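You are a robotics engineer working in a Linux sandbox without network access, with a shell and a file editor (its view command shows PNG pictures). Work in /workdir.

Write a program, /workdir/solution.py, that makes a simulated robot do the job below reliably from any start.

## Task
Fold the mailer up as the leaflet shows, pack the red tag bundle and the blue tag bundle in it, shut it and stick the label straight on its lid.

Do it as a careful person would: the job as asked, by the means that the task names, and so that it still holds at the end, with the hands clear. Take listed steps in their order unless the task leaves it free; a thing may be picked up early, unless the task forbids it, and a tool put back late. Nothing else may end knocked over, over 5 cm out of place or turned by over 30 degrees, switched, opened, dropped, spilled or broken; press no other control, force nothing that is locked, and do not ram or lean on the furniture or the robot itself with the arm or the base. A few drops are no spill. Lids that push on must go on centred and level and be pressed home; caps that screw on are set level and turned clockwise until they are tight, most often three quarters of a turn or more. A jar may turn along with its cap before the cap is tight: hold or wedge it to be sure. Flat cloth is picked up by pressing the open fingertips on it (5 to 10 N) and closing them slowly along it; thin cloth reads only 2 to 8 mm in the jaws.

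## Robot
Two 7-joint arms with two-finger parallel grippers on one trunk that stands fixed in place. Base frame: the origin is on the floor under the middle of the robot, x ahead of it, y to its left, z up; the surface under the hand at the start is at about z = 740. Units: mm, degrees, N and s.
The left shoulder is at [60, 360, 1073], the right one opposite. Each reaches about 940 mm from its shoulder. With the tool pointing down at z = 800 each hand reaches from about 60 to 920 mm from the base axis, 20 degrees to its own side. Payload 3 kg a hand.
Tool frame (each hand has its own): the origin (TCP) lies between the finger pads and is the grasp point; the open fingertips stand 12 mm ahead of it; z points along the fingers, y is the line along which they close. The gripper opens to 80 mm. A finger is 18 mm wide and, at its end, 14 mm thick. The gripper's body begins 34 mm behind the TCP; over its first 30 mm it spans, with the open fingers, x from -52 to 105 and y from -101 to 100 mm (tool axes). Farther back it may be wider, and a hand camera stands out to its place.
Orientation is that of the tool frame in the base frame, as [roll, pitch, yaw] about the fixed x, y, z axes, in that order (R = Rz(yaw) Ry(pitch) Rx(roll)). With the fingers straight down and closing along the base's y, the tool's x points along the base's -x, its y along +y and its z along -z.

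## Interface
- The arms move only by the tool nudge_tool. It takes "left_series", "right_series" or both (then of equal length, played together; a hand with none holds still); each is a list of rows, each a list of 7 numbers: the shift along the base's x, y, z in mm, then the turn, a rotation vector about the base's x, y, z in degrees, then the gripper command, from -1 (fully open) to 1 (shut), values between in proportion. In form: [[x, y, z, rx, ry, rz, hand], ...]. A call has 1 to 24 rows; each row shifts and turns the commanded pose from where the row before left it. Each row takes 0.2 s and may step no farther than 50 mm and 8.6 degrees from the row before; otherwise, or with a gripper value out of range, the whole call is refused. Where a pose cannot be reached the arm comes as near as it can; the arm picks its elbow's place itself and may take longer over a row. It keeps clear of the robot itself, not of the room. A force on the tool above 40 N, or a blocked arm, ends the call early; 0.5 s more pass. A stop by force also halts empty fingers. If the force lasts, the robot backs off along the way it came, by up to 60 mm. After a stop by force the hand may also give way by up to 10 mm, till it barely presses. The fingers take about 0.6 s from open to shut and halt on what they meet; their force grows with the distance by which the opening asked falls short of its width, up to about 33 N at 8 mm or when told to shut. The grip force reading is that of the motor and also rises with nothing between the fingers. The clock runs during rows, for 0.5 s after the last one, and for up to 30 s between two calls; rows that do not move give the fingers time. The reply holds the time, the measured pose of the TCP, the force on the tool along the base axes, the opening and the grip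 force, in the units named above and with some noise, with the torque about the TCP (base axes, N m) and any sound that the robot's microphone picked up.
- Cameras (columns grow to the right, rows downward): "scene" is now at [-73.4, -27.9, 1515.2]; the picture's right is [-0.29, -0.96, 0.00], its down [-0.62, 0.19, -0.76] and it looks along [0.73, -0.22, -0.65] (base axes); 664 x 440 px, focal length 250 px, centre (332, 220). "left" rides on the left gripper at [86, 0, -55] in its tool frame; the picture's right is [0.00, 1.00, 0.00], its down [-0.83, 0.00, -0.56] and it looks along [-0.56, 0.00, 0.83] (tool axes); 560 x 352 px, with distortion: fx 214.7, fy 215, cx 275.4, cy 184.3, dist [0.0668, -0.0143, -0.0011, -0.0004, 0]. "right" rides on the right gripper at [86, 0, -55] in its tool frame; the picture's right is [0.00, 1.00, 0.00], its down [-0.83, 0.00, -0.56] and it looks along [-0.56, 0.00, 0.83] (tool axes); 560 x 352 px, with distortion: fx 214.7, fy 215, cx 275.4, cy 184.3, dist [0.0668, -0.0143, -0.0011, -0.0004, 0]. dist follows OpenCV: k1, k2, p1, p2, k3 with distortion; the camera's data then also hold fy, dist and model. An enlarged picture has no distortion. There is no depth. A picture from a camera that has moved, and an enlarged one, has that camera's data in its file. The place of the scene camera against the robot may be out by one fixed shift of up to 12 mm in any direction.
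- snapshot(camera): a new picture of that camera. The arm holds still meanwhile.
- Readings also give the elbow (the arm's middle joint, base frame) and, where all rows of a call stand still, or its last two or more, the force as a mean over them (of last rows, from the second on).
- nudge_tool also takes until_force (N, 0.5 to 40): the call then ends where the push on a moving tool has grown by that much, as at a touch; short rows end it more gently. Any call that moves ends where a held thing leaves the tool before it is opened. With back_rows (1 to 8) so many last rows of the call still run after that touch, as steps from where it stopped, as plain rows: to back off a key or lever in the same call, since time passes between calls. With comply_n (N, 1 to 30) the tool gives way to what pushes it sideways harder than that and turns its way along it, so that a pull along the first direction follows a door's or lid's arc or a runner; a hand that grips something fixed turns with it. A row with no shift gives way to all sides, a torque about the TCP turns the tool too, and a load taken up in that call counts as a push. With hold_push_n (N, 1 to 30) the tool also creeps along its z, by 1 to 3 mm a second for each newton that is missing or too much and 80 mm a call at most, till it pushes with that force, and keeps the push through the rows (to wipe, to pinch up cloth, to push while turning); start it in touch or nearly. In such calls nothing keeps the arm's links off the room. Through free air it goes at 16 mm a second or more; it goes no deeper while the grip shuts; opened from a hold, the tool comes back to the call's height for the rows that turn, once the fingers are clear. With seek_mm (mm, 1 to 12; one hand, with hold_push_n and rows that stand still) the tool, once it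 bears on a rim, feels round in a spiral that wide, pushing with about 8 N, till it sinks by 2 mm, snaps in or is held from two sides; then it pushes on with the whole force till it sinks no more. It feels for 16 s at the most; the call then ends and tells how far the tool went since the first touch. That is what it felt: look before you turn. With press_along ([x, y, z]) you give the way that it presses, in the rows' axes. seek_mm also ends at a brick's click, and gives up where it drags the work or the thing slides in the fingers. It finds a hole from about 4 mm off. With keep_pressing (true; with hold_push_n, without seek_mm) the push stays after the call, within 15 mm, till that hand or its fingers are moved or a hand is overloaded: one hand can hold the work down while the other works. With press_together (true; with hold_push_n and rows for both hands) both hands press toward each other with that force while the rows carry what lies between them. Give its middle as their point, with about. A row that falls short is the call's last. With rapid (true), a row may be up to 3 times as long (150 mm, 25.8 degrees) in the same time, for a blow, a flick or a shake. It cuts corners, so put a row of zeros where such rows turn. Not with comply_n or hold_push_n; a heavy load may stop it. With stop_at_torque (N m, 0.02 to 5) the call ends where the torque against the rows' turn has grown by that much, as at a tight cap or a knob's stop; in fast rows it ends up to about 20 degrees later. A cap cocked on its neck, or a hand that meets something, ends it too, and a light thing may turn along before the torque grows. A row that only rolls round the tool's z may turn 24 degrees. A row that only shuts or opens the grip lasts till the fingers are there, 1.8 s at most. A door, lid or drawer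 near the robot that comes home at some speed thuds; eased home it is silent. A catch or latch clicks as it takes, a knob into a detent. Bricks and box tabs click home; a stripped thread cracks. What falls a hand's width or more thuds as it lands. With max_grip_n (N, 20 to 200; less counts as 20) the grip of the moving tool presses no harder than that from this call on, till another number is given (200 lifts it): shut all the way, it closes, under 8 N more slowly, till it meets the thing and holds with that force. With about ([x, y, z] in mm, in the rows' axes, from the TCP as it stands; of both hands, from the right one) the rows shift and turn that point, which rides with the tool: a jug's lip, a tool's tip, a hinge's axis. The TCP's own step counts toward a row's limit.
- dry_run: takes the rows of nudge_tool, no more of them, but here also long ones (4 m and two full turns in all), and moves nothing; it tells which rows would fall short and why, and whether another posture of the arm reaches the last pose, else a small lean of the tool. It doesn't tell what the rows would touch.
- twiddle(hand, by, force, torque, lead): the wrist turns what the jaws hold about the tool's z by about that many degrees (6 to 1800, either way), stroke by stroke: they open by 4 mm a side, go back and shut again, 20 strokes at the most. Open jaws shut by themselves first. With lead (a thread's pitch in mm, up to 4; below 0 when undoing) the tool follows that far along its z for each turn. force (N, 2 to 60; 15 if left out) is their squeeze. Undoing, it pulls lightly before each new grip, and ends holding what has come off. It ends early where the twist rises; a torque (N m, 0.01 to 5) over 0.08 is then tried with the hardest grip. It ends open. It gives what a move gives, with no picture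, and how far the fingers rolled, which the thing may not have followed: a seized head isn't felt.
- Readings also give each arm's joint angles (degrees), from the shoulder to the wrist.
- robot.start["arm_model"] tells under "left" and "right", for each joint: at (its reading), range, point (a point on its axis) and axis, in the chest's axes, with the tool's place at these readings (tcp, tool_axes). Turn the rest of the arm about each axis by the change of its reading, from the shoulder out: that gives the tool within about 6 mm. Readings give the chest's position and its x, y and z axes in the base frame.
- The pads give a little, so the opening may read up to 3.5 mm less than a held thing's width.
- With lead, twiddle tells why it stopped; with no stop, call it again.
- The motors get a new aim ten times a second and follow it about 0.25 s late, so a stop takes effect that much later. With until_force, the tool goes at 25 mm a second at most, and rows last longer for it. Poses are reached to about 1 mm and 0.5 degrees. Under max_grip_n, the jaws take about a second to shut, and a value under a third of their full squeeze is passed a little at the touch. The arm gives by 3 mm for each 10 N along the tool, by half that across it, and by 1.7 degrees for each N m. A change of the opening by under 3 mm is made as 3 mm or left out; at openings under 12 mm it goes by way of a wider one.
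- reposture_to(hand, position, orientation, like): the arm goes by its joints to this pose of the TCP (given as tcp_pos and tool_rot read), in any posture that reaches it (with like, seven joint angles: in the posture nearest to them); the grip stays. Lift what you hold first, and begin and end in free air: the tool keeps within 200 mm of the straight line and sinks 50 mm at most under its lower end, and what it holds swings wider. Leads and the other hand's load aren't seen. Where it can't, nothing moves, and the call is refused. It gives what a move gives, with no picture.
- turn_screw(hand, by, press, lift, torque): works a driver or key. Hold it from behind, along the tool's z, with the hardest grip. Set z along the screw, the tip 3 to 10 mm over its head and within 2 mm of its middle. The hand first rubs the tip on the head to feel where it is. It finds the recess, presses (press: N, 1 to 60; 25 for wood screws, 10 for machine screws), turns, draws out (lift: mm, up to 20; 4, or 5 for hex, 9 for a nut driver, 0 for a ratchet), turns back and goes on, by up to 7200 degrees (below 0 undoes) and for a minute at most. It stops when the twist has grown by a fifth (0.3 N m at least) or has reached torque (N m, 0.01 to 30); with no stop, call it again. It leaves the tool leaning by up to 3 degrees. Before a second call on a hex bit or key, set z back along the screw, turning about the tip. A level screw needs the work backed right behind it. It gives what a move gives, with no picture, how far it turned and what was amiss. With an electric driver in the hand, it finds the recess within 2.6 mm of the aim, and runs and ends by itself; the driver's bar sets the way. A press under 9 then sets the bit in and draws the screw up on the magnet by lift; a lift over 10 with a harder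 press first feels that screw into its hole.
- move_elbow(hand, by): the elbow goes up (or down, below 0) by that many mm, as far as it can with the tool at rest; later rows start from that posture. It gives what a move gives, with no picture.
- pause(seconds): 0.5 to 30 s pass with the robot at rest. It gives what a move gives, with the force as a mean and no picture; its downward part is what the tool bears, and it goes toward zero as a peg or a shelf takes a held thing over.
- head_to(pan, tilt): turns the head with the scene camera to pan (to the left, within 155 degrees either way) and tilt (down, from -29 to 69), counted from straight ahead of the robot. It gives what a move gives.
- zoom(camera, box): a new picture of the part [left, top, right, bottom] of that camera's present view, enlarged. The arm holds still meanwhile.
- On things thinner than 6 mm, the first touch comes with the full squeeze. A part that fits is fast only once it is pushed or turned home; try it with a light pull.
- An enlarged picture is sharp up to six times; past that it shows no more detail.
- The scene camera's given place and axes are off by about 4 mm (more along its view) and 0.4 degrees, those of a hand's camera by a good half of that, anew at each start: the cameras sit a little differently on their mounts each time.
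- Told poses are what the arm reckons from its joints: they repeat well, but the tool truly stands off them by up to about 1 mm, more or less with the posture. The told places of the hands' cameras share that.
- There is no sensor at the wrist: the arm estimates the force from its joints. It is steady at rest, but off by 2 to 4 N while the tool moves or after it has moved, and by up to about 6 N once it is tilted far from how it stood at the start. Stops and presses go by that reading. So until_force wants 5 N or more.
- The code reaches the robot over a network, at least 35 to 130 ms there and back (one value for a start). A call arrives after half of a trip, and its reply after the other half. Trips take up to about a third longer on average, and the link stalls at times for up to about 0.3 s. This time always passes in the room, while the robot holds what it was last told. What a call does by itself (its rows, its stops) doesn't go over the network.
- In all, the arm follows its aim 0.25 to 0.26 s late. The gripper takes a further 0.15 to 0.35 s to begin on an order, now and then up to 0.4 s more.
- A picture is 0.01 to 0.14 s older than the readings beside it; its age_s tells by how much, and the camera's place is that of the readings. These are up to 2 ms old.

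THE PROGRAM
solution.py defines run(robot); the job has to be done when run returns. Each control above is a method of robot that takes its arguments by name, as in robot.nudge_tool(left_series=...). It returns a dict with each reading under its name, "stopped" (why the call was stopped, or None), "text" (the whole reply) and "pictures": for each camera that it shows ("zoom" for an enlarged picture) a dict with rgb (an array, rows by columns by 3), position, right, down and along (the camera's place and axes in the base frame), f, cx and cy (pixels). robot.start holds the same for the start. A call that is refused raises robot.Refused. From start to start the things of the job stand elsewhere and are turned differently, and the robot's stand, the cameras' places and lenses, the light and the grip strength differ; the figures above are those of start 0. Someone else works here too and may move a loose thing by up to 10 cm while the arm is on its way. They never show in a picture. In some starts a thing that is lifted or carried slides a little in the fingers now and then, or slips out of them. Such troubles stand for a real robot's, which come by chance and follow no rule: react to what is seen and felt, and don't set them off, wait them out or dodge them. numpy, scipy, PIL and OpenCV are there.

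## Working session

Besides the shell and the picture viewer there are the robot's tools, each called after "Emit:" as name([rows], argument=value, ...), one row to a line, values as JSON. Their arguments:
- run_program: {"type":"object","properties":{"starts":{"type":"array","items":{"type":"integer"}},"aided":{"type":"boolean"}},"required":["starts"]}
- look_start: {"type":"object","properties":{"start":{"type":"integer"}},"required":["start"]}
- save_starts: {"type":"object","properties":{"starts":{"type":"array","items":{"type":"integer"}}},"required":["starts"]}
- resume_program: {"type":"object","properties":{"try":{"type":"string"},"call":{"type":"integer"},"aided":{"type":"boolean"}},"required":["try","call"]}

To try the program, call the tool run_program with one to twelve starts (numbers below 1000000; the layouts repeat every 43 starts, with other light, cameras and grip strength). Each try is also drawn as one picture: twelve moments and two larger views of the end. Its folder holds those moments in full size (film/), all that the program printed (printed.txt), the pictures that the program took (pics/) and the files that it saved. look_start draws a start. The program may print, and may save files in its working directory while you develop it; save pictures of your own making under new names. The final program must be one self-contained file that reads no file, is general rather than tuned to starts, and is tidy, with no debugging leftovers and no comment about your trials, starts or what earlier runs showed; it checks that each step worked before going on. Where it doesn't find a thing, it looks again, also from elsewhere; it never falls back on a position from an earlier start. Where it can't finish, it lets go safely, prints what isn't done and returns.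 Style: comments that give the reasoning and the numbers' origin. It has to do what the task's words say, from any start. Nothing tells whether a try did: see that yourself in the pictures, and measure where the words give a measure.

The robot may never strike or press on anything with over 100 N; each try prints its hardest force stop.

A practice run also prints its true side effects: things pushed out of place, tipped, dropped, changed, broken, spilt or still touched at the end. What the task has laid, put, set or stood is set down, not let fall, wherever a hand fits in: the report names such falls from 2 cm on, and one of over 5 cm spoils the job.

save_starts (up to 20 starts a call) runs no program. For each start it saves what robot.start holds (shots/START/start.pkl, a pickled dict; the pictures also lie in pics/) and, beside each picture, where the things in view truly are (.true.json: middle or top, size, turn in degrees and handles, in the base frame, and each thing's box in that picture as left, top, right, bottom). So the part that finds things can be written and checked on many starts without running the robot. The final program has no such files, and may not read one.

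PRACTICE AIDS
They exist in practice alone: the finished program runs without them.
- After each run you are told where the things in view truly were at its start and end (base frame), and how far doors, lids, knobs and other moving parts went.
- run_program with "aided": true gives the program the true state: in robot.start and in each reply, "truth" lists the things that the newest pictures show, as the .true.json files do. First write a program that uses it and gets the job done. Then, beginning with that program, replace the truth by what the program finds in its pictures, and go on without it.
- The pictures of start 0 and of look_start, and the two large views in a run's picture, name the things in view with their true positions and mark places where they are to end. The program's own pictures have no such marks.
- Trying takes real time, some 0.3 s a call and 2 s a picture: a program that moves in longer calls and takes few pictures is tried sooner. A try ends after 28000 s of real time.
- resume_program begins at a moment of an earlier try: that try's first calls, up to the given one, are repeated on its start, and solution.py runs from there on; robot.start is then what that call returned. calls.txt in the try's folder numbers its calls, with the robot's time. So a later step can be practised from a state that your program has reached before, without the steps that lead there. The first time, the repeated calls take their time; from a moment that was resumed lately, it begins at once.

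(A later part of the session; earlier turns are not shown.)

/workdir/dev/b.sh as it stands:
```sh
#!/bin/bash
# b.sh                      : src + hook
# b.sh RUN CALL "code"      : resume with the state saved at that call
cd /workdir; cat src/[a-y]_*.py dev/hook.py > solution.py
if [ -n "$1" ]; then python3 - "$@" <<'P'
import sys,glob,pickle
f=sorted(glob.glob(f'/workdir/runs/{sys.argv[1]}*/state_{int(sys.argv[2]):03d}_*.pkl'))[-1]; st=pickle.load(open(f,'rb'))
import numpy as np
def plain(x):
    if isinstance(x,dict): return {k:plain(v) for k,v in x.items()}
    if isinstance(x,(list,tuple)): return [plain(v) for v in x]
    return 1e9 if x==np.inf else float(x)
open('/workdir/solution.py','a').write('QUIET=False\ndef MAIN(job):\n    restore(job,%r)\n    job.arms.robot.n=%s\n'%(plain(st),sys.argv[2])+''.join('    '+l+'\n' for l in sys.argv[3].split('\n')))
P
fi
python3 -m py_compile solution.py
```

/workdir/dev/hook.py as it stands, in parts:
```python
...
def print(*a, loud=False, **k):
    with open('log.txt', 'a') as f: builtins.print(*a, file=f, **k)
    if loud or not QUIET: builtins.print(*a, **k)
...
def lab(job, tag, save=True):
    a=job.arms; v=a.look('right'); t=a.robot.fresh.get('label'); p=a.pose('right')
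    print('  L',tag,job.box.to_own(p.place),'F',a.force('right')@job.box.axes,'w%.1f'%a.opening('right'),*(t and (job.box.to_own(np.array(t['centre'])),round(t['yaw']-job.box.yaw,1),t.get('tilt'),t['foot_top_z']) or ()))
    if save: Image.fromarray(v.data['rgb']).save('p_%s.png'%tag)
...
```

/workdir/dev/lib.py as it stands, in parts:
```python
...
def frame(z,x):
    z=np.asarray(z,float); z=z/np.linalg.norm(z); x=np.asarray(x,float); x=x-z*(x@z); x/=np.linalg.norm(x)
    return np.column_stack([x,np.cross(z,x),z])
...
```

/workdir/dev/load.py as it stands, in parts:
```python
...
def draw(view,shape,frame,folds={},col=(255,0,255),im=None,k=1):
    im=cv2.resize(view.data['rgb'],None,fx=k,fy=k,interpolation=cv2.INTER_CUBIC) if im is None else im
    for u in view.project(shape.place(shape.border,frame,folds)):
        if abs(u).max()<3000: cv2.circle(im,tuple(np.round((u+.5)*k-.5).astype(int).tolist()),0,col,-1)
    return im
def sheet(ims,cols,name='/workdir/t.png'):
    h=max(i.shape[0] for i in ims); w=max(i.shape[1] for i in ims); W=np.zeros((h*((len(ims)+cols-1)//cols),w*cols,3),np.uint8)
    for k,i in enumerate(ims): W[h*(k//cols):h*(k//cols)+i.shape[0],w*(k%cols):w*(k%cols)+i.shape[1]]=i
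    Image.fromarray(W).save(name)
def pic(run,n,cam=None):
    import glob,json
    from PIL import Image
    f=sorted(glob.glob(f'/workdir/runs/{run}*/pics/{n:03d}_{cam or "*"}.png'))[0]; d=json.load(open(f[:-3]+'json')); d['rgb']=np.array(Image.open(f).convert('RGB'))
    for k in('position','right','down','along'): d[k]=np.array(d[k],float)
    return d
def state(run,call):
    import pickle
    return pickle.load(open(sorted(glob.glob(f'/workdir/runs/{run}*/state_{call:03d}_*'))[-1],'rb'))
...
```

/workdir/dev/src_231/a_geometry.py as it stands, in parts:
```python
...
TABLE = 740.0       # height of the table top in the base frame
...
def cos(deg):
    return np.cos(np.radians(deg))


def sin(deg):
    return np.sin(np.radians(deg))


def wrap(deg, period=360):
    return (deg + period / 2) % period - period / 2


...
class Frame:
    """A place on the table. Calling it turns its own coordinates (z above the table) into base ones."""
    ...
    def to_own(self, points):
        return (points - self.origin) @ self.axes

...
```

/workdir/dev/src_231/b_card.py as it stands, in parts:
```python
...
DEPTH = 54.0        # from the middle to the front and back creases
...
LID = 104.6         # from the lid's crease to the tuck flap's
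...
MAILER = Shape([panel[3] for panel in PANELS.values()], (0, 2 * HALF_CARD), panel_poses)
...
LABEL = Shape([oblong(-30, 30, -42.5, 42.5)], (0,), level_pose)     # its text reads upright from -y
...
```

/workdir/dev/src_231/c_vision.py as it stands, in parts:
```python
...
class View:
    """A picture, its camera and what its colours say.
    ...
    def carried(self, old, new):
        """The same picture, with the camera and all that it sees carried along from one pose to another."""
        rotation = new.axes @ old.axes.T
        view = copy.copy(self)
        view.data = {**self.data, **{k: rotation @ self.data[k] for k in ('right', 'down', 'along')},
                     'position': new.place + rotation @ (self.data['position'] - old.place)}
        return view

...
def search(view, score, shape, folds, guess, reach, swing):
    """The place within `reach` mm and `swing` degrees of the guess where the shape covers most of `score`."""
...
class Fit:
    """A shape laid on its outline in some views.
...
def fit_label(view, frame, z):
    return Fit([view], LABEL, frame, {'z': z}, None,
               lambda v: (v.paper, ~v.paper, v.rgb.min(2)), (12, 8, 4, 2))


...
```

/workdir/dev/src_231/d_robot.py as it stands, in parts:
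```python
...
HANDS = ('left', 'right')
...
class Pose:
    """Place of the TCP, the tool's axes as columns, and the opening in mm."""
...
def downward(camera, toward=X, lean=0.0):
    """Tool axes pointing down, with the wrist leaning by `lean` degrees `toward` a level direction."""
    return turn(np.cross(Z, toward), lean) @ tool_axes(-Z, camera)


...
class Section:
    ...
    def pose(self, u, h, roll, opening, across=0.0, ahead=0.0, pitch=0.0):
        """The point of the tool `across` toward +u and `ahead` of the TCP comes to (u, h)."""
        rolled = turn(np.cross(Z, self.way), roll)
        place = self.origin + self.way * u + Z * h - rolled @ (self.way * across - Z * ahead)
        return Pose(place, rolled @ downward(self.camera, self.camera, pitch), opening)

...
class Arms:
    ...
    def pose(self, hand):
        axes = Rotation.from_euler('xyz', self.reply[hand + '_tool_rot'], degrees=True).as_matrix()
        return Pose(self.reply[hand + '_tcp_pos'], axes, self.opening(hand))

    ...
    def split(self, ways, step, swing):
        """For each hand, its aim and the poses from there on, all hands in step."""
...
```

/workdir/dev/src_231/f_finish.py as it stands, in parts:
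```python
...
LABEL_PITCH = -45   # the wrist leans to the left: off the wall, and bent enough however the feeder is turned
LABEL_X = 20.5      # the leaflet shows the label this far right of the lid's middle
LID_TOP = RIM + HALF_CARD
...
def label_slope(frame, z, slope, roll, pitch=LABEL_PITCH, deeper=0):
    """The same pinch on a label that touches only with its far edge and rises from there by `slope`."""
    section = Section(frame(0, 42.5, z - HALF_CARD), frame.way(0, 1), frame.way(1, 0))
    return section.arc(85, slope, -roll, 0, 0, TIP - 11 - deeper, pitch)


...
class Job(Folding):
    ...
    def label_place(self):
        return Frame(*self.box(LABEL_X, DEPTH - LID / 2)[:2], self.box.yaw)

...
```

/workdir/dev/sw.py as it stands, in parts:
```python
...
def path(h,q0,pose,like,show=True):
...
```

Emit:
resume_program(try="234_start543", call=218, aided=true)

```text
start 543: the program ran to its end; ended at 437 s after 13 calls; force stops 3, the hardest at 40 N; side effects: order box flap is still touched; picture: runs/235_start543/film.png
truly, at the start (base frame, mm): mailer middle [488.0, -134.0, 741.0], turned 76.0 degrees; red tag bundle middle [499.0, 140.0, 748.0], turned 61.0 degrees; mailer inside top [484.0, -133.0, 743.0], turned 76.0 degrees; blue tag bundle middle [663.0, 161.0, 748.0], turned -44.0 degrees; label middle [439.0, -499.0, 815.0], turned -62.0 degrees; mailer right inner wall middle [533.0, 40.0, 741.0], turned to 0.0 degrees (shut 90.0, open 0.0); mailer right wall top middle [525.0, 10.0, 741.0], turned to 0.0 degrees (shut 90.0, open 0.0); mailer right outer wall middle [517.0, -21.0, 741.0], turned to -0.0 degrees (shut 90.0, open 0.0); mailer right back ear middle [436.0, -9.0, 741.0], turned to 0.0 degrees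 (shut 90.0, open 0.0); mailer right front ear middle [594.0, -50.0, 741.0], turned to -0.0 degrees (shut 90.0, open 0.0); mailer left front ear middle [539.0, -260.0, 741.0], turned to -0.0 degrees (shut 90.0, open 0.0); mailer left wall top middle [451.0, -279.0, 741.0], turned to 0.0 degrees (shut 90.0, open 0.0); mailer left inner wall middle [443.0, -309.0, 741.0], turned to 0.0 degrees (shut 90.0, open 0.0); label feeder middle [475.0, -480.0, 777.0], turned -62.0 degrees; mailer left outer wall middle [459.0, -248.0, 741.0], turned to -0.0 degrees (shut 90.0, open 0.0); mailer right lid wing middle [353.0, 1.0, 741.0], turned to 0.0 degrees (shut 90.0, open 0.0)
truly, at the end (base frame, mm): mailer middle [459.0, -53.0, 742.0], turned -108.0 degrees; red tag bundle middle [657.0, 340.0, 748.0], turned 180.0 degrees; mailer inside top [463.0, -54.0, 743.0], turned -108.0 degrees; blue tag bundle middle [654.0, 420.0, 748.0], turned 0.0 degrees; label middle [439.0, -499.0, 815.0], turned -62.0 degrees; mailer tuck flap middle [504.0, -68.0, 928.0], turned to -2.9 degrees (shut 90.0, open 0.0); mailer left inner wall middle [513.0, 112.0, 767.0], turned to -0.7 degrees (shut 90.0, open 0.0); mailer left lid wing middle [538.0, 24.0, 852.0], turned to -1.2 degrees (shut 90.0, open 0.0); mailer lid middle [508.0, -69.0, 851.0], turned to 4.7 degrees (shut 90.0, open 0.0); mailer right lid wing middle [478.0, -162.0, 852.0], turned to -1.2 degrees (shut 90.0, open 0.0); mailer left wall top middle [505.0, 88.0, 750.0], turned to 29.0 degrees (shut 90.0, open 0.0); mailer left outer wall middle [495.0, 58.0, 745.0], turned to 6.2 degrees (shut 90.0, open 0.0); mailer left back ear middle [518.0, 26.0, 769.0], turned to 69.5 degrees (shut 90.0, open 0.0); mailer left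 front ear middle [457.0, 41.0, 769.0], turned to 80.4 degrees (shut 90.0, open 0.0); mailer right wall top middle [433.0, -134.0, 799.0], turned to 88.5 degrees (shut 90.0, open 0.0); mailer right back ear middle [462.0, -143.0, 769.0], turned to 89.5 degrees (shut 90.0, open 0.0)
truly, parts that move: mailer right inner wall turns from 90 (shut) to 0 (open) degrees: 0 at the start, -2.3 to 107.7 on the way, 90.7 at the end; mailer right wall top turns from 90 (shut) to 0 (open) degrees: 0 at the start, -2.8 to 97 on the way, 88.5 at the end; mailer right outer wall turns from 90 (shut) to 0 (open) degrees: -0 at the start, -6 to 90.4 on the way, 89.5 at the end; mailer right back ear turns from 90 (shut) to 0 (open) degrees: 0 at the start, -6.7 to 136.6 on the way, 89.5 at the end; mailer right front ear turns from 90 (shut) to 0 (open) degrees: -0 at the start, -69.3 to 156.5 on the way, 89.5 at the end; mailer left front ear turns from 90 (shut) to 0 (open) degrees: -0 at the start, -69.3 to 142.8 on the way, 80.4 at the end; mailer left wall top turns from 90 (shut) to 0 (open) degrees: 0 at the start, -2.4 to 29 on the way, 29 at the end; mailer left inner wall turns from 90 (shut) to 0 (open) degrees: 0 at the start, -2 to 10.2 on the way, -0.7 at the end
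  > t01s l [-196.3    0.3  212.8] e[0. 0. 0.] F[0.  0.2 1.6] w55.8 r [ 50.9  47.7 201.8] e[ 1.1 -0.2 -0. ] F[-0.5  0.2  1.6] w2.7 
       BW=89 FW=90 L=4 RBE=90 RFE=90 RIW=91 ROW=90 RWT=88 TF=-3 @2.6,0.9,0.0 t0
  > t02m l [-195.6   -0.5   41.6] e[ 0.6 -0.5 -0.7] F[0.5 1.2 1.9] w75.8 r [ 87.   47.2 226.2] e[-0.4 -0.7 -1. ] F[ 0.9  1.4 -2. ] w2.7 
       BW=89 LBE=70 LFE=80 LOW=-6 RWT=88 TF=-5 @5.8,10.4,0.0 t11
  > t03m l [-152.    -0.4   42.2] e[ 0.2 -0.4 -0.1] F[-0.2  1.7  0.6] w75.8 r [ 87.1  47.3 226.4] e[-0.3 -0.7 -0.8] F[-1.   2.2 -1.7] w2.7 
       FW=90 LBE=70 LFE=80 LOW=-6 RWT=88 TF=-6 @6.2,12.6,0.0 t11
  > t04m l [-160.    -0.    61.2] e[ 0.2 -0.  -1.2] F[ 0.  0. -1.] w75.8 r [ 50.2  48.2 201.7] e[ 0.4  0.3 -0.1] F[0.6 1.9 0.3] w2.7 
       FW=90 LBE=70 LFE=80 LIW=10 LOW=12 LWT=12 L=7 RWT=88 TF=-5 @2.3,5.0,0.0 t0
  > t05m l [-88.1   0.1 117.6] e[0.4 0.1 0.1] F[0.3 0.2 1.1] w23.8 r [ 50.5  47.4 201.7] e[ 0.6 -0.5 -0.1] F[-0.5  0.9  1.4] w2.7 
       BW=88 FW=89 LBE=70 LFE=80 LOW=6 LWT=29 L=6 TF=-3 @2.6,0.9,0.0 t0
  > t06m l [-179.4   -1.6  111.5] e[-0.3 -0.2 -0.9] F[-0.2  1.3  1.3] w49.6 r [ 50.6  47.5 201.7] e[ 0.7 -0.5 -0.1] F[-0.9  2.  -0.8] w2.7 
       LBE=70 LFE=80 LOW=6 LWT=29 L=5 RBE=90 RWT=88 TF=-3 @2.6,0.9,0.0 t0
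231 lift_flap l
```

```bash
cd /workdir; python3 - <<'P'
import sys; sys.path.insert(0,'dev')
from load import *
import glob
fs=sorted(glob.glob('runs/235_start543/p_t0*_l.png'))
print(fs)
sheet([np.array(Image.open(f).convert('RGB')) for f in fs[1:5]],2)
P
```

```text
['runs/235_start543/p_t01s_l.png', 'runs/235_start543/p_t02m_l.png', 'runs/235_start543/p_t03m_l.png', 'runs/235_start543/p_t04m_l.png', 'runs/235_start543/p_t05m_l.png', 'runs/235_start543/p_t06m_l.png']
```

View /workdir/t.png

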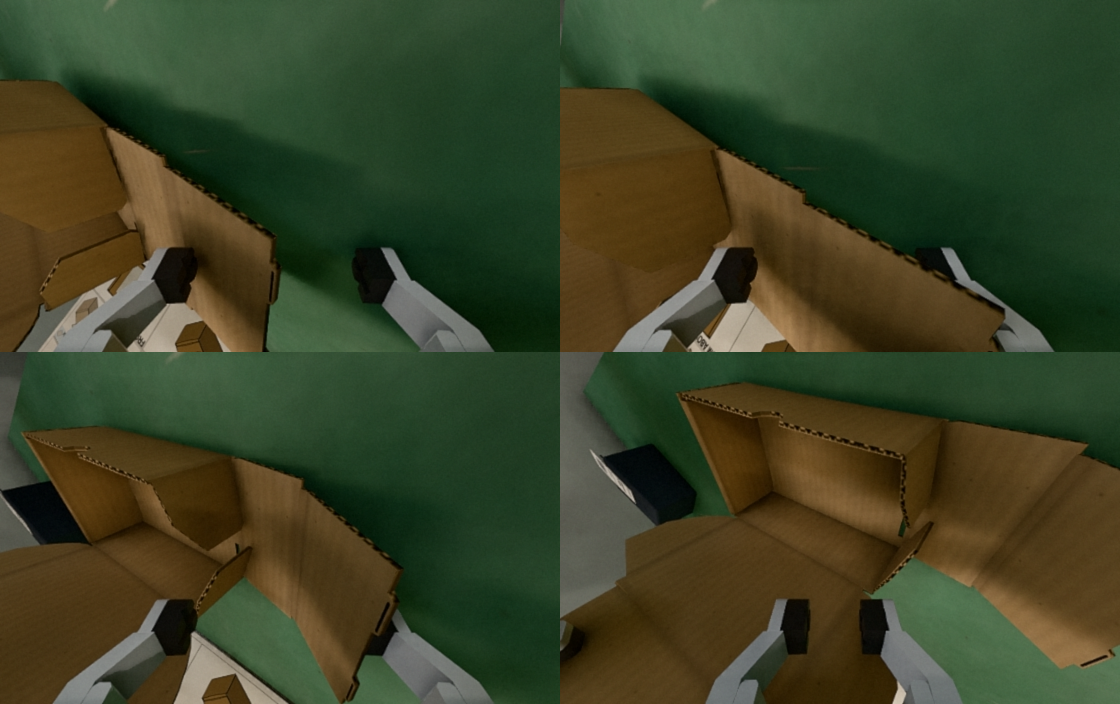

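```bash
cd /workdir; python3 - <<'P'
import glob,re
rows=[]
for f in sorted(glob.glob('runs/*/log.txt')):
    n=int(f.split('/')[1][:3])
    if n<170: continue
    L=open(f).read().split('\n')
    for i,l in enumerate(L):
        m=re.match(r'\d+ ears (.)',l)
        if m:
            h=m.group(1).upper(); p=L[i-1]
            g=lambda k,s='=': (re.search(r'\b'+k+s+r'(-?\d+)',p) or [0,'?'])[1]
            nxt=[x for x in L[i+1:i+4] if 'measure' in x]
            q=nxt[0] if nxt else ''
            g2=lambda k,s='=': (re.search(r'\b'+k+s+r'(-?\d+)',q) or [0,'?'])[1]
            rows.append((f.split('/')[1],h,g(h+'BE'),g(h+'BE','~'),g(h+'FE'),g(h+'FE','~'),'|',g2(h+'OW'),g2(h+'O','~'),g2(h+'WT')))
print(len(rows))
import collections
for h in 'RL':
    print(h, 'BE', sorted(collections.Counter(r[2] for r in rows if r[1]==h).items()))
    print(h, 'FE', sorted(collections.Counter(r[4] for r in rows if r[1]==h).items()))
    print(h, 'O', sorted(collections.Counter(r[7] for r in rows if r[1]==h).items()))
    print(h, 'O~', sorted(collections.Counter(r[8] for r in rows if r[1]==h).items()))
    print(h, 'WT', sorted(collections.Counter(r[9] for r in rows if r[1]==h).items()))
for r in rows:
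    if r[2]!='?' and int(r[2])<73 or r[4]!='?' and int(r[4])<83: print(*r)
P
sed -n 28,45p runs/234_start543/log.txt
```

```text
78
R BE [('71', 1), ('72', 4), ('73', 6), ('74', 9), ('75', 10), ('76', 6), ('77', 1), ('78', 2)]
R FE [('78', 2), ('79', 3), ('80', 3), ('81', 6), ('82', 5), ('83', 8), ('84', 7), ('85', 3), ('86', 1), ('88', 1)]
R O [('40', 2), ('41', 3), ('42', 12), ('43', 14), ('44', 7), ('?', 1)]
R O~ [('1', 1), ('42', 1), ('43', 5), ('44', 16), ('45', 14), ('46', 2)]
R WT [('4', 2), ('5', 1), ('6', 1), ('?', 35)]
L BE [('70', 1), ('72', 1), ('73', 6), ('74', 10), ('75', 8), ('76', 8), ('77', 3), ('78', 1), ('80', 1)]
L FE [('80', 1), ('81', 1), ('82', 3), ('83', 3), ('84', 8), ('85', 10), ('86', 4), ('87', 5), ('88', 1), ('89', 2), ('91', 1)]
L O [('39', 1), ('40', 2), ('41', 2), ('42', 2), ('43', 7), ('44', 16), ('45', 6), ('46', 2), ('?', 1)]
L O~ [('15', 1), ('42', 2), ('45', 10), ('46', 19), ('47', 5), ('48', 2)]
L WT [('10', 1), ('28', 1), ('3', 2), ('4', 5), ('5', 3), ('6', 6), ('8', 1), ('9', 2), ('?', 18)]
175_start56 R 72 73 81 84 | 42 44 ?
175_start63 L 74 73 82 78 | 42 45 6
175_start72 R 75 75 81 85 | 42 44 ?
196_start73 R 73 73 82 83 | 42 43 ?
196_start79 L 73 75 82 84 | 42 46 6
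208_start142 R 77 74 82 84 | 43 45 ?
208_start153 R 75 75 81 84 | 43 44 ?
208_start165 R 73 75 79 85 | 41 42 ?
214_start173 R 72 74 78 85 | 42 44 ?
214_start208 R 74 74 81 82 | 42 44 ?
216_start215 R 76 74 82 87 | 42 43 ?
216_start217 R 72 73 79 80 | 42 44 ?
216_start262 R 74 73 80 85 | ? 1 ?
216_start263 R 72 74 79 84 | 42 44 ?
216_start268 R 75 74 82 81 | 41 44 5
218_start273 R 71 74 80 84 | 42 44 ?
218_start279 R 73 74 78 84 | 40 43 4
218_start286 R 75 73 82 84 | 43 45 ?
218_start308 R 74 75 81 87 | 41 43 4
219_start290 R 73 76 81 85 | 40 44 6
219_start313 L 73 72 82 79 | 40 45 9
219_start318 R 75 73 80 86 | 43 45 ?
234_start540 L 72 74 81 86 | 41 42 9
234_start543 L 70 74 80 84 | ? 15 28
137 crease_front
  144 measure r err 4.4,-1.2,0.4 n214 b0.00 RFE~-32 LFE~-32 | BW=68 L=9 RFE=-33 TF=6
151 renew_hold l
152 back_wall
  154 measure r err 4.3,-0.4,-0.3 n244 b0.00  | BW=87 L=5 RFE=-33
  168 measure r err 3.8,-0.8,0.7 n252 b0.00 RBE~74 RFE~82 | BW=88 L=6 RBE=76 RFE=88 TF=-3
168 ears r [ 0.  -5.2 -0.2]
175 lift_flap r
  177 measure r err 3.6,-0.6,0.4 n201 b0.00 RO~46 | BW=89 L=6 RBE=84 RFE=88 ROW=44 TF=-3
179 renew_hold l
  180 measure r err 3.8,-1.1,0.4 n196 b0.00  | BW=86 L=5 RBE=81 RFE=88 ROW=43
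180 raise_side r [ 1.5 -0.5 -0.8]
186 roll_side r
   !187 row 2 (right hand): the held thing left the tool; 
  TAB r 10.2 z28.5 e-0.5 F [ 1.4 -1.  -1.2] w10.5 O90.0 T78.4 I100.7 tab80.8 b87.9 f85.8 l5.4
   !190 heard: click, click
192 lock_side r
  198 measure r err 2.3,-0.2,-0.1 n197 b0.00  | BW=89 FW=88 L=4 RBE=90 RFE=89 RIW=91 ROW=90 RWT=88 TF=-4
```

```bash
cd /workdir; sed -n 1,28p runs/234_start543/log.txt; grep -h calibrate runs/2[0-3]*/log.txt | awk '{print $3}' | tr '\n' ' '; python3 - <<'P'
import glob,re,numpy as np
for h in 'rl':
    R=[]
    for f in sorted(glob.glob('runs/*/log.txt')):
        n=int(f.split('/')[1][:3])
        if n<170: continue
        L=open(f).read().split('\n')
        for i,l in enumerate(L):
            if re.match(r'\d+ ears '+h,l):
                H=h.upper(); m=re.search(r'err (\S+),(\S+),(\S+)',L[i-2]); b=re.search(H+r'BE=(\d+)',L[i-1]); fr=re.search(H+r'FE=(\d+)',L[i-1])
                if m and b and fr: R.append((float(m[1]),float(m[2]),int(b[1]),int(fr[1])))
    R=np.array(R); print(h,len(R),R.mean(0).round(1),R.std(0).round(1),R.min(0),R.max(0)); A=np.c_[R[:,:2],np.ones(len(R))]
    for k in (2,3): print('  ',np.linalg.lstsq(A,R[:,k],rcond=None)[0].round(2))
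P
```

```text
9 survey edge 290 leaf 678 m:-6.1,1.5,0.4 l:-0.4,-3.2,0.5 r:-7.5,-2.2,0.1 b:-6.1,6.9,-0.2
  15 take_bundle b 0.1,1.5,-0.6 w37.4
  25 take_bundle r -1.9,-0.7,0.5 w37.7
30 park_bundles
  33 follow_blank (487.7, -133.3) turned 75.3 d6 -0.6,-0.5,0.7
  40 follow_blank (469.4, 6.0) turned 77.1 d28 -0.9,-0.8,0.9
  43 follow_blank (470.6, 5.5) turned 77.3 d2 -0.7,0.5,0.7
  50 follow_blank (443.3, 0.7) turned 25.7 d10 -1.0,-1.4,0.3
  53 follow_blank (442.4, -0.2) turned 25.7 d1 0.2,-1.0,0.3
   !56 row 10 (left hand): F passed its limit at 40 N (the readings are from after the stop); 
  61 follow_blank (393.4, 2.9) turned -8.8 d41 -0.1,-1.9,-0.2
  64 follow_blank (393.3, 2.1) turned -8.9 d1 -0.1,-1.2,-0.1
  71 follow_blank (383.4, 15.1) turned -43.1 d42 0.4,-1.1,0.1
  74 follow_blank (383.3, 14.6) turned -43.0 d1 0.2,-0.7,0.0
   !77 row 4 (left hand): F passed its limit at 40 N (the readings are from after the stop); 
   !78 row 4 (left hand): F passed its limit at 40 N (the readings are from after the stop); 
  83 follow_blank (374.6, 42.9) turned -89.5 d19 1.9,0.4,-0.5
  86 follow_blank (374.7, 42.8) turned -89.6 d0 1.8,0.3,-0.4
  93 follow_blank (368.6, 96.9) turned -89.4 d3 1.9,0.3,0.4
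93 bring_to_edge
104 calibrate 2.6,0.3,0.4 [ 0.6 -0.9 -2.3  0.2  0.   0.1] [ 0.3  3.4 -1.6 -0.2 -0.2 -0.3] [0. 0. 0. 0. 0. 0.]
  109 unmoved l True
118 hook_front
118 get_hold
122 front_wall
  125 measure l err -1.0,-0.5,0.5 n188 b0.00 B~23 | BW=24 FW=80
127 take_lid
137 crease_front
0.2,0.4,0.3 -0.7,1.4,0.1 -0.2,-0.1,0.2 1.0,-1.4,0.4 -1.4,-0.4,0.1 -0.2,-1.0,0.2 -1.0,-1.4,-0.0 0.9,-0.7,0.1 0.3,-0.7,0.0 -0.1,-0.0,-0.3 -0.7,0.1,-0.5 -1.0,0.5,0.4 -0.6,1.9,0.6 -0.9,0.0,0.1 -0.0,0.1,-0.2 -0.3,0.8,0.2 -0.2,0.7,0.4 2.3,-0.5,0.1 -2.0,-1.3,0.3 0.2,0.8,0.0 -1.5,-0.5,0.2 1.0,-0.1,0.4 -1.1,0.6,-0.5 0.0,-1.3,-0.1 1.8,-0.5,-0.1 0.6,0.5,0.4 0.8,-0.1,0.4 -1.2,1.7,0.4 0.5,0.1,0.5 2.6,0.3,0.4 r 39 [ 0.5 -0.2 74.4 82.3] [1.8 1.3 1.6 2.2] [-4.  -2.2 71.  78. ] [ 4.3  2.3 78.  88. ]
   [6.400e-01 3.000e-02 7.407e+01]
   [ 1.07 -0.15 81.71]
l 39 [-1.   0.4 74.8 85. ] [1.6 1.1 1.8 2.2] [-4.6 -2.  70.  80. ] [ 3.4  2.7 80.  91. ]
   [-0.82 -0.29 74.08]
   [-1.15 -0.13 83.86]
```

```bash
cd /workdir; ls runs/233_start540/pics | tail -14; sed -n 380,420p runs/233_start540/calls.txt | cut -c1-260; cat runs/233_start540/pics/440_left.json
```

```text
425_right.json
425_right.png
428_right.json
428_right.png
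437_right.json
437_right.png
440_left.json
440_left.png
444_right.json
444_right.png
455_right.json
455_right.png
465_right.json
465_right.png
380 770.5 s nudge_tool
381 775.9 s nudge_tool
382 781.3 s nudge_tool
383 784.3 s nudge_tool
384 787.3 s nudge_tool
385 788.7 s nudge_tool
386 788.8 s snapshot
387 794.2 s reposture_to
388 797.6 s nudge_tool
389 797.7 s snapshot
390 800.1 s reposture_to
391 803.8 s reposture_to
392 805.0 s nudge_tool
393 805.1 s snapshot
394 806.1 s nudge_tool
395 811.5 s nudge_tool
396 817.0 s nudge_tool
397 822.4 s nudge_tool
398 823.3 s nudge_tool
399 826.4 s nudge_tool
400 827.7 s nudge_tool
401 830.0 s reposture_to
402 831.0 s pause
403 831.1 s snapshot
404 833.0 s nudge_tool
405 836.3 s nudge_tool
406 837.3 s nudge_tool
407 840.7 s nudge_tool
408 842.1 s nudge_tool
409 845.5 s nudge_tool
410 846.5 s nudge_tool
411 849.9 s nudge_tool
412 851.7 s nudge_tool
413 851.8 s snapshot
414 853.8 s reposture_to
{"position": [536.4, 117.4, 1099.0], "right": [1.0, 0.0049, 0.0037], "down": [0.0003, -0.6567, 0.7542], "along": [0.0061, -0.7541, -0.6566], "f": 214.7, "cx": 275.4, "cy": 184.3, "fy": 215.0, "dist": [0.0668, -0.0143, -0.0011, -0.0004, 0], "model": "radial", "age_s": 0.043}
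```

```bash
cd /workdir; python3 - <<'P'
import sys; sys.path.insert(0,'dev')
from load import *
import pickle
st=state('234_start540',392); print(st['edge'], st['box'])
v=View(pic('233_start540',440),np.array(st['mounts']['left']),[])
shown = Pose((max(430, st['edge'] + 70), -130, TABLE + 200), downward(-X, -Y, 40), 0)
view=v.carried(shown,label_slope(Frame(0,0,0),0,0,90))
ims=[]
for skew in (0,-18,18,-36,36,-54,54):
    f=fit_label(view, Frame(-40 * sin(skew), 40 * cos(skew) - 40, skew), 0); print(skew,f.frame.x,f.frame.y,f.frame.yaw,f.support,f.bare, f.frame.to_own(Z*TABLE-Y*42.5))
    if skew in(18,-18,-36,36): ims.append(draw(view,LABEL,f.frame,{'z':0},k=1))
ims=ims[:4]+[pic('233_start540',n)['rgb'] for n in (455,465)]
sheet(ims,2)
P
```

```text
435.8424657534247 (586.853239877053, -50.327568547623684, -110.4725885106436)
0 4.160807348132513 -0.059508861171935844 -0.8476846949057181 45 0.0 [ -3.53 -42.5    0.  ]
-18 4.159576074779446 -0.061919810578543816 -0.8788768675521517 45 0.0 [ -3.51 -42.5    0.  ]
18 4.169318503818355 -0.05035148194903163 -0.811838984293999 45 0.0 [ -3.57 -42.5    0.  ]
-36 15.697674081766282 -8.88523231249115 -36.31540653756559 5 0.21161461 [  7.26 -36.38   0.  ]
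36 -8.80250642895022 -4.301610377230949 32.86115865393674 5 0.2 [-13.33 -36.86   0.  ]
-54 14.436151077902656 -16.079623997979468 -95.45183026507976 6 0.21426849 [ 27.67 -11.86   0.  ]
54 -32.3606797749979 -16.48858990830074 54.0 0 0.3971915 [ -2.02 -41.47   0.  ]
```

View /workdir/t.png

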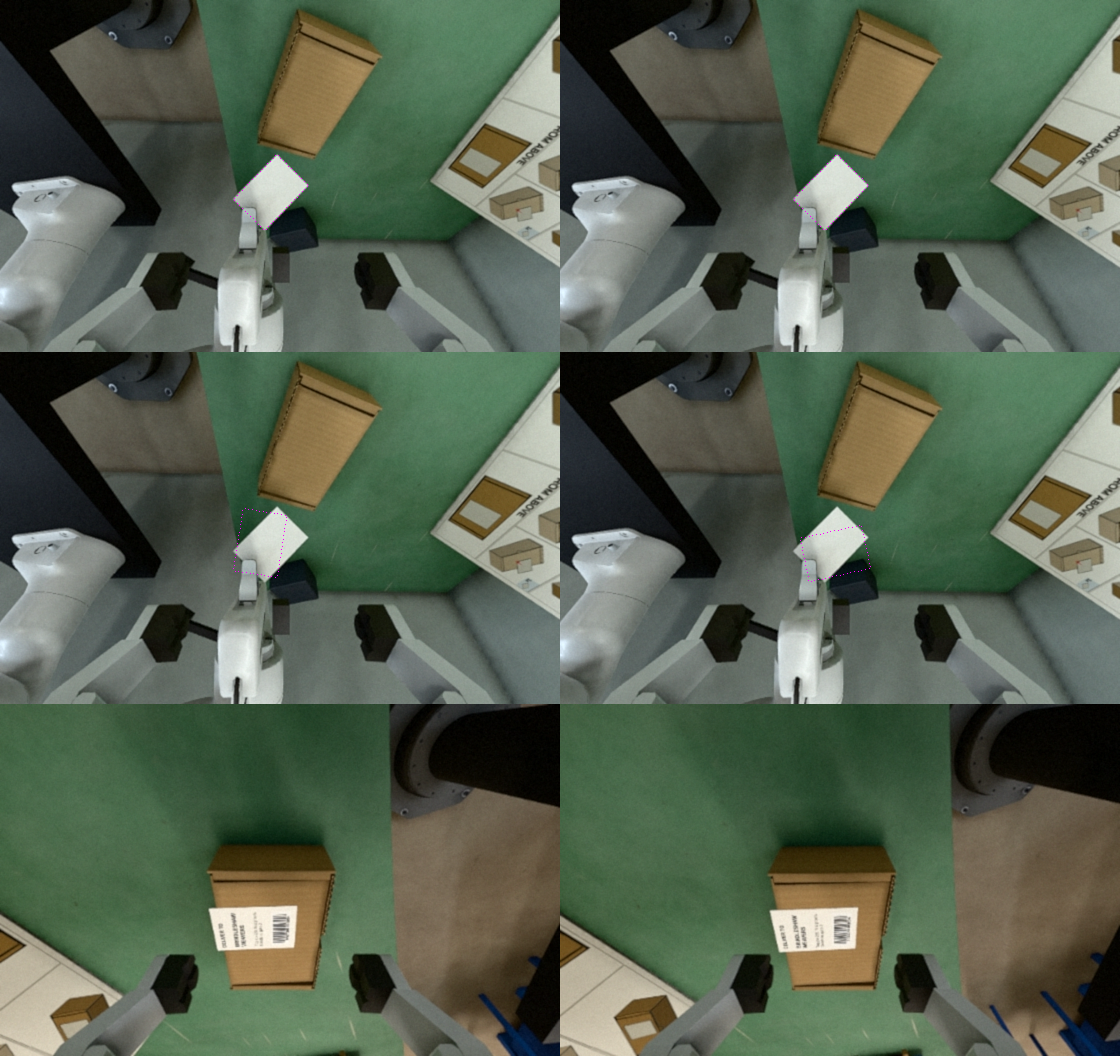

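```bash
cd /workdir; python3 - <<'P'
import sys; sys.path.insert(0,'dev')
from load import *
st=state('234_start540',392); box=Frame(*st['box']); folds=st['folds']
ims=[]
for n,cam in ((440,'left'),(444,'right'),(455,'right'),(465,'right')):
    v=View(pic('233_start540',n),np.array(st['mounts'][cam]),[])
    f=Fit([v],MAILER,box,folds,reaches=(24,12,6,3,2)); print(n,round(f.frame.x,1),round(f.frame.y,1),round(f.frame.yaw,1),f.support,f.bare, v.data['position'])
    if n>450:
        place=Frame(*f.frame(LABEL_X, DEPTH - LID / 2)[:2], f.frame.yaw)
        l=fit_label(v,place,LID_TOP); print('   label',place.to_own(l.frame.origin),l.frame.yaw-place.yaw,l.support,l.bare)
    if n in(444,455): ims.append(draw(v,MAILER,f.frame,folds,k=1))
import glob
g=sorted(glob.glob('runs/234_start540/pics/*_right.png'))[-5:]; print(g)
ims.append(np.array(Image.open(g[1]).convert('RGB')));ims.append(np.array(Image.open(g[2]).convert('RGB')))
sheet(ims,2)
P
sed -n 386,404p runs/234_start540/calls.txt; ls runs/233_start540/film runs/233_start540
```

```text
440 589.7 -50.5 -109.0 295 0.0 [ 536.4  117.4 1099. ]
444 590.2 -49.9 -109.1 93 0.0 [468.6 -50.7 927.6]
455 591.8 -51.0 -109.1 150 0.0 [ 529.  -225.2  964.4]
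   label [0.6  0.04 0.  ] 2.5264916306277314 28 0.15
465 592.9 -50.8 -109.2 147 0.0 [ 529.1 -227.3  963.3]
   label [0.39 0.04 0.  ] 2.4609793934465074 28 0.15
['runs/234_start540/pics/439_right.png', 'runs/234_start540/pics/447_right.png', 'runs/234_start540/pics/457_right.png', 'runs/234_start540/pics/468_right.png', 'runs/234_start540/pics/470_right.png']
386 776.5 s nudge_tool
387 777.9 s nudge_tool
388 778.0 s snapshot
389 783.4 s reposture_to
390 786.6 s nudge_tool
391 786.7 s snapshot
392 789.8 s reposture_to
393 793.5 s reposture_to
394 794.7 s nudge_tool
395 794.8 s snapshot
396 795.9 s nudge_tool
397 801.3 s nudge_tool
398 806.7 s nudge_tool
399 812.1 s nudge_tool
400 813.1 s nudge_tool
401 816.5 s nudge_tool
402 817.9 s nudge_tool
403 820.2 s reposture_to
404 821.3 s pause
runs/233_start540:
calls.txt
film
film.png
pics
printed.txt
solution.py

runs/233_start540/film:
00_0s.png
01_32s.png
02_61s.png
03_99s.png
04_142s.png
05_204s.png
06_261s.png
07_367s.png
08_513s.png
09_669s.png
10_743s.png
11_854s.png
```

View /workdir/t.png

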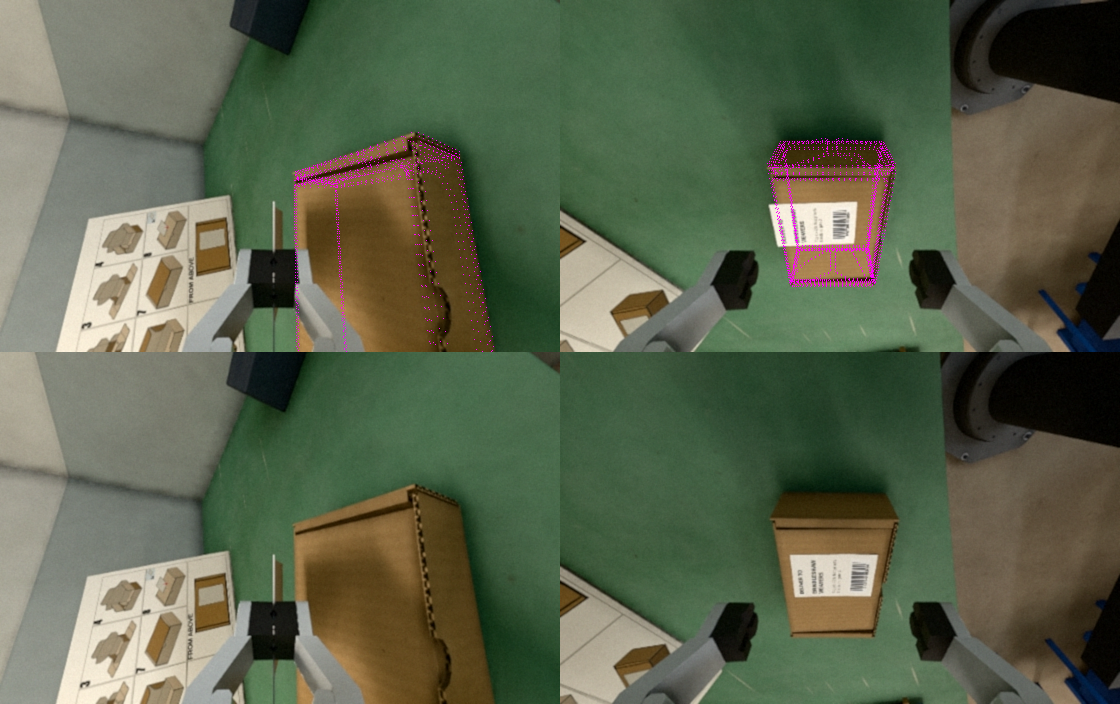

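```bash
cd /workdir; cat >> dev/hook.py <<'P'
def trace_calls(job):
    arms = job.arms; f = arms.call; c = [0]
    def w(control, **k):
        r = f(control, **k); c[0] += 1; lab(job, 'c%02d' % c[0]); return r
    arms.call = w
def as_540(job):
    job.arms.aim = {h: job.arms.pose(h) for h in HANDS}; job.arms.aim['right'].opening = 0
    job.box = Frame(589.7, -50.5, -109.0); held = Frame(4.16, -.06, -.85)
    x, y, _ = held.to_own(Z * TABLE - Y * 42.5)
    goal = Frame(*job.label_place()(x, 0)[:2], job.box.yaw); pitch, deeper = LABEL_PITCH - wrap(held.yaw), y + 42.5
    roll = np.interp(pitch, (-70, -45), (48, 58))
    print('over', label_slope(goal, LID_TOP + 30, 32, roll, pitch, deeper).place - job.arms.aim['right'].place)
    job.bring_label = lambda: (goal, roll, pitch, deeper)
P
dev/b.sh 234_start540 395 "as_540(job); lab(job, 'c00'); trace_calls(job)
job.stick_label()"
```

```text
(no output)
```

Emit:
resume_program(try="233_start540", call=393, aided=true)

```text
start 540: the program ran to its end; ended at 830 s after 15 calls; force stops 0; side effects: none; picture: runs/236_start540/film.png
truly, at the start (base frame, mm): mailer middle [598.0, -170.0, 741.0], turned 21.0 degrees; red tag bundle middle [581.0, 274.0, 748.0], turned 1.0 degrees; mailer inside top [596.0, -167.0, 743.0], turned 21.0 degrees; blue tag bundle middle [615.0, 190.0, 748.0], turned 23.0 degrees; label middle [559.0, -483.0, 815.0], turned -64.0 degrees; mailer left front ear middle [525.0, -285.0, 741.0], turned to -0.0 degrees (shut 90.0, open 0.0); label feeder middle [596.0, -466.0, 777.0], turned -64.0 degrees; mailer front wall middle [627.0, -247.0, 741.0], turned to 0.0 degrees (shut 90.0, open 0.0); mailer left outer wall middle [488.0, -212.0, 741.0], turned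 to -0.0 degrees (shut 90.0, open 0.0); mailer left wall top middle [458.0, -223.0, 741.0], turned to -0.0 degrees (shut 90.0, open 0.0); mailer left inner wall middle [429.0, -234.0, 741.0], turned to -0.0 degrees (shut 90.0, open 0.0); mailer right front ear middle [728.0, -208.0, 741.0], turned to -0.0 degrees (shut 90.0, open 0.0); mailer left back ear middle [468.0, -133.0, 741.0], turned to 0.0 degrees (shut 90.0, open 0.0); mailer back wall middle [569.0, -93.0, 741.0], turned to -0.0 degrees (shut 90.0, open 0.0); mailer tuck flap middle [513.0, 55.0, 741.0], turned to -0.0 degrees (shut 90.0, open 0.0); mailer right outer wall middle [707.0, -129.0, 741.0], turned to -0.0 degrees (shut 90.0, open 0.0)
truly, at the end (base frame, mm): mailer middle [589.0, -52.0, 741.0], turned -110.0 degrees; red tag bundle middle [584.0, -80.0, 751.0], turned -21.0 degrees; mailer inside top [593.0, -53.0, 743.0], turned -110.0 degrees; blue tag bundle middle [605.0, -25.0, 751.0], turned -21.0 degrees; label middle [582.0, -69.0, 798.0], turned -110.0 degrees; mailer lid middle [590.0, -52.0, 796.0], turned to 91.5 degrees (shut 90.0, open 0.0); mailer right wall top middle [559.0, -132.0, 799.0], turned to 87.3 degrees (shut 90.0, open 0.0); mailer front wall middle [538.0, -33.0, 770.0], turned to 89.3 degrees (shut 90.0, open 0.0); mailer tuck flap middle [541.0, -34.0, 769.0], turned to 88.1 degrees (shut 90.0, open 0.0); mailer right lid wing middle [563.0, -125.0, 775.0], turned to 88.9 degrees (shut 90.0, open 0.0); mailer left wall top middle [619.0, 28.0, 798.0], turned to 90.7 degrees (shut 90.0, open 0.0); mailer right inner wall middle [561.0, -128.0, 771.0], turned to 92.0 degrees (shut 90.0, open 0.0); mailer right front ear middle [531.0, -121.0, 769.0], turned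 to 89.5 degrees (shut 90.0, open 0.0); mailer right outer wall middle [558.0, -135.0, 770.0], turned to 89.5 degrees (shut 90.0, open 0.0); mailer back wall middle [639.0, -71.0, 770.0], turned to 91.0 degrees (shut 90.0, open 0.0); mailer left lid wing middle [617.0, 20.0, 775.0], turned to 88.9 degrees (shut 90.0, open 0.0)
truly, parts that move: mailer left front ear turns from 90 (shut) to 0 (open) degrees: -0 at the start, -70.2 to 146.7 on the way, 89.5 at the end; mailer front wall turns from 90 (shut) to 0 (open) degrees: 0 at the start, 0 to 160.5 on the way, 89.3 at the end; mailer left outer wall turns from 90 (shut) to 0 (open) degrees: -0 at the start, -5.4 to 90.4 on the way, 89.5 at the end; mailer left wall top turns from 90 (shut) to 0 (open) degrees: -0 at the start, -2.4 to 99.3 on the way, 90.7 at the end; mailer left inner wall turns from 90 (shut) to 0 (open) degrees: -0 at the start, -2 to 99.6 on the way, 88.6 at the end; mailer right front ear turns from 90 (shut) to 0 (open) degrees: -0 at the start, -70.2 to 150.5 on the way, 89.5 at the end; mailer left back ear turns from 90 (shut) to 0 (open) degrees: 0 at the start, -1.3 to 129.1 on the way, 89.5 at the end; mailer back wall turns from 90 (shut) to 0 (open) degrees: -0 at the start, -0 to 91.4 on the way, 91 at the end
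over [0.8 0.2 0.1]
  L c00 [ 17.4 -29.7 135.2] F [ 1.8 -1.2 -3.3] w0.4 [ 20.9   5.4 110. ] 0.0 38 [824.0, 875.0]
  L c01 [ 16.5 -24.6 126.5] F [ 1.1 -1.4 -3.5] w0.4 [ 19.3  10.1 101. ] 0.0 38 [816.0, 867.0]
  L c02 [ 16.6 -30.9  81.2] F [-0.5 -0.8 -1.4] w0.4 [19.3  7.  69. ] 0.0 4 [798.0, 821.0]
  L c03 [ 17.3 -21.4  89.2] F [-0.3 -1.  -2. ] w23.5 [20.2  7.3 70. ] 0.0 2 [798.0, 823.0]
  L c04 [ 17.1 -16.5  76.9] F [-0.6 -0.3 -1.2] w39.5 [20.6  3.2 67. ] 0.0 2 [798.0, 816.0]
  L c05 [ 16.9 -15.6  75.9] F [0.5 0.9 7.5] w39.7 [20.6  3.2 67. ] 0.0 3 [797.0, 817.0]
  L c06 [ 15.5 -31.1  76.9] F [-0.4  1.1  7.5] w70.6 [19.7 -0.3 58. ] -1.0 3 [796.0, 800.0]
  L c07 [ 17.1 -31.5 157.7] F [-1.3 -0.8 -1.5] w70.6 [20.  -1.3 58. ] -1.0 3 [796.0, 800.0]
410 stick_label
```

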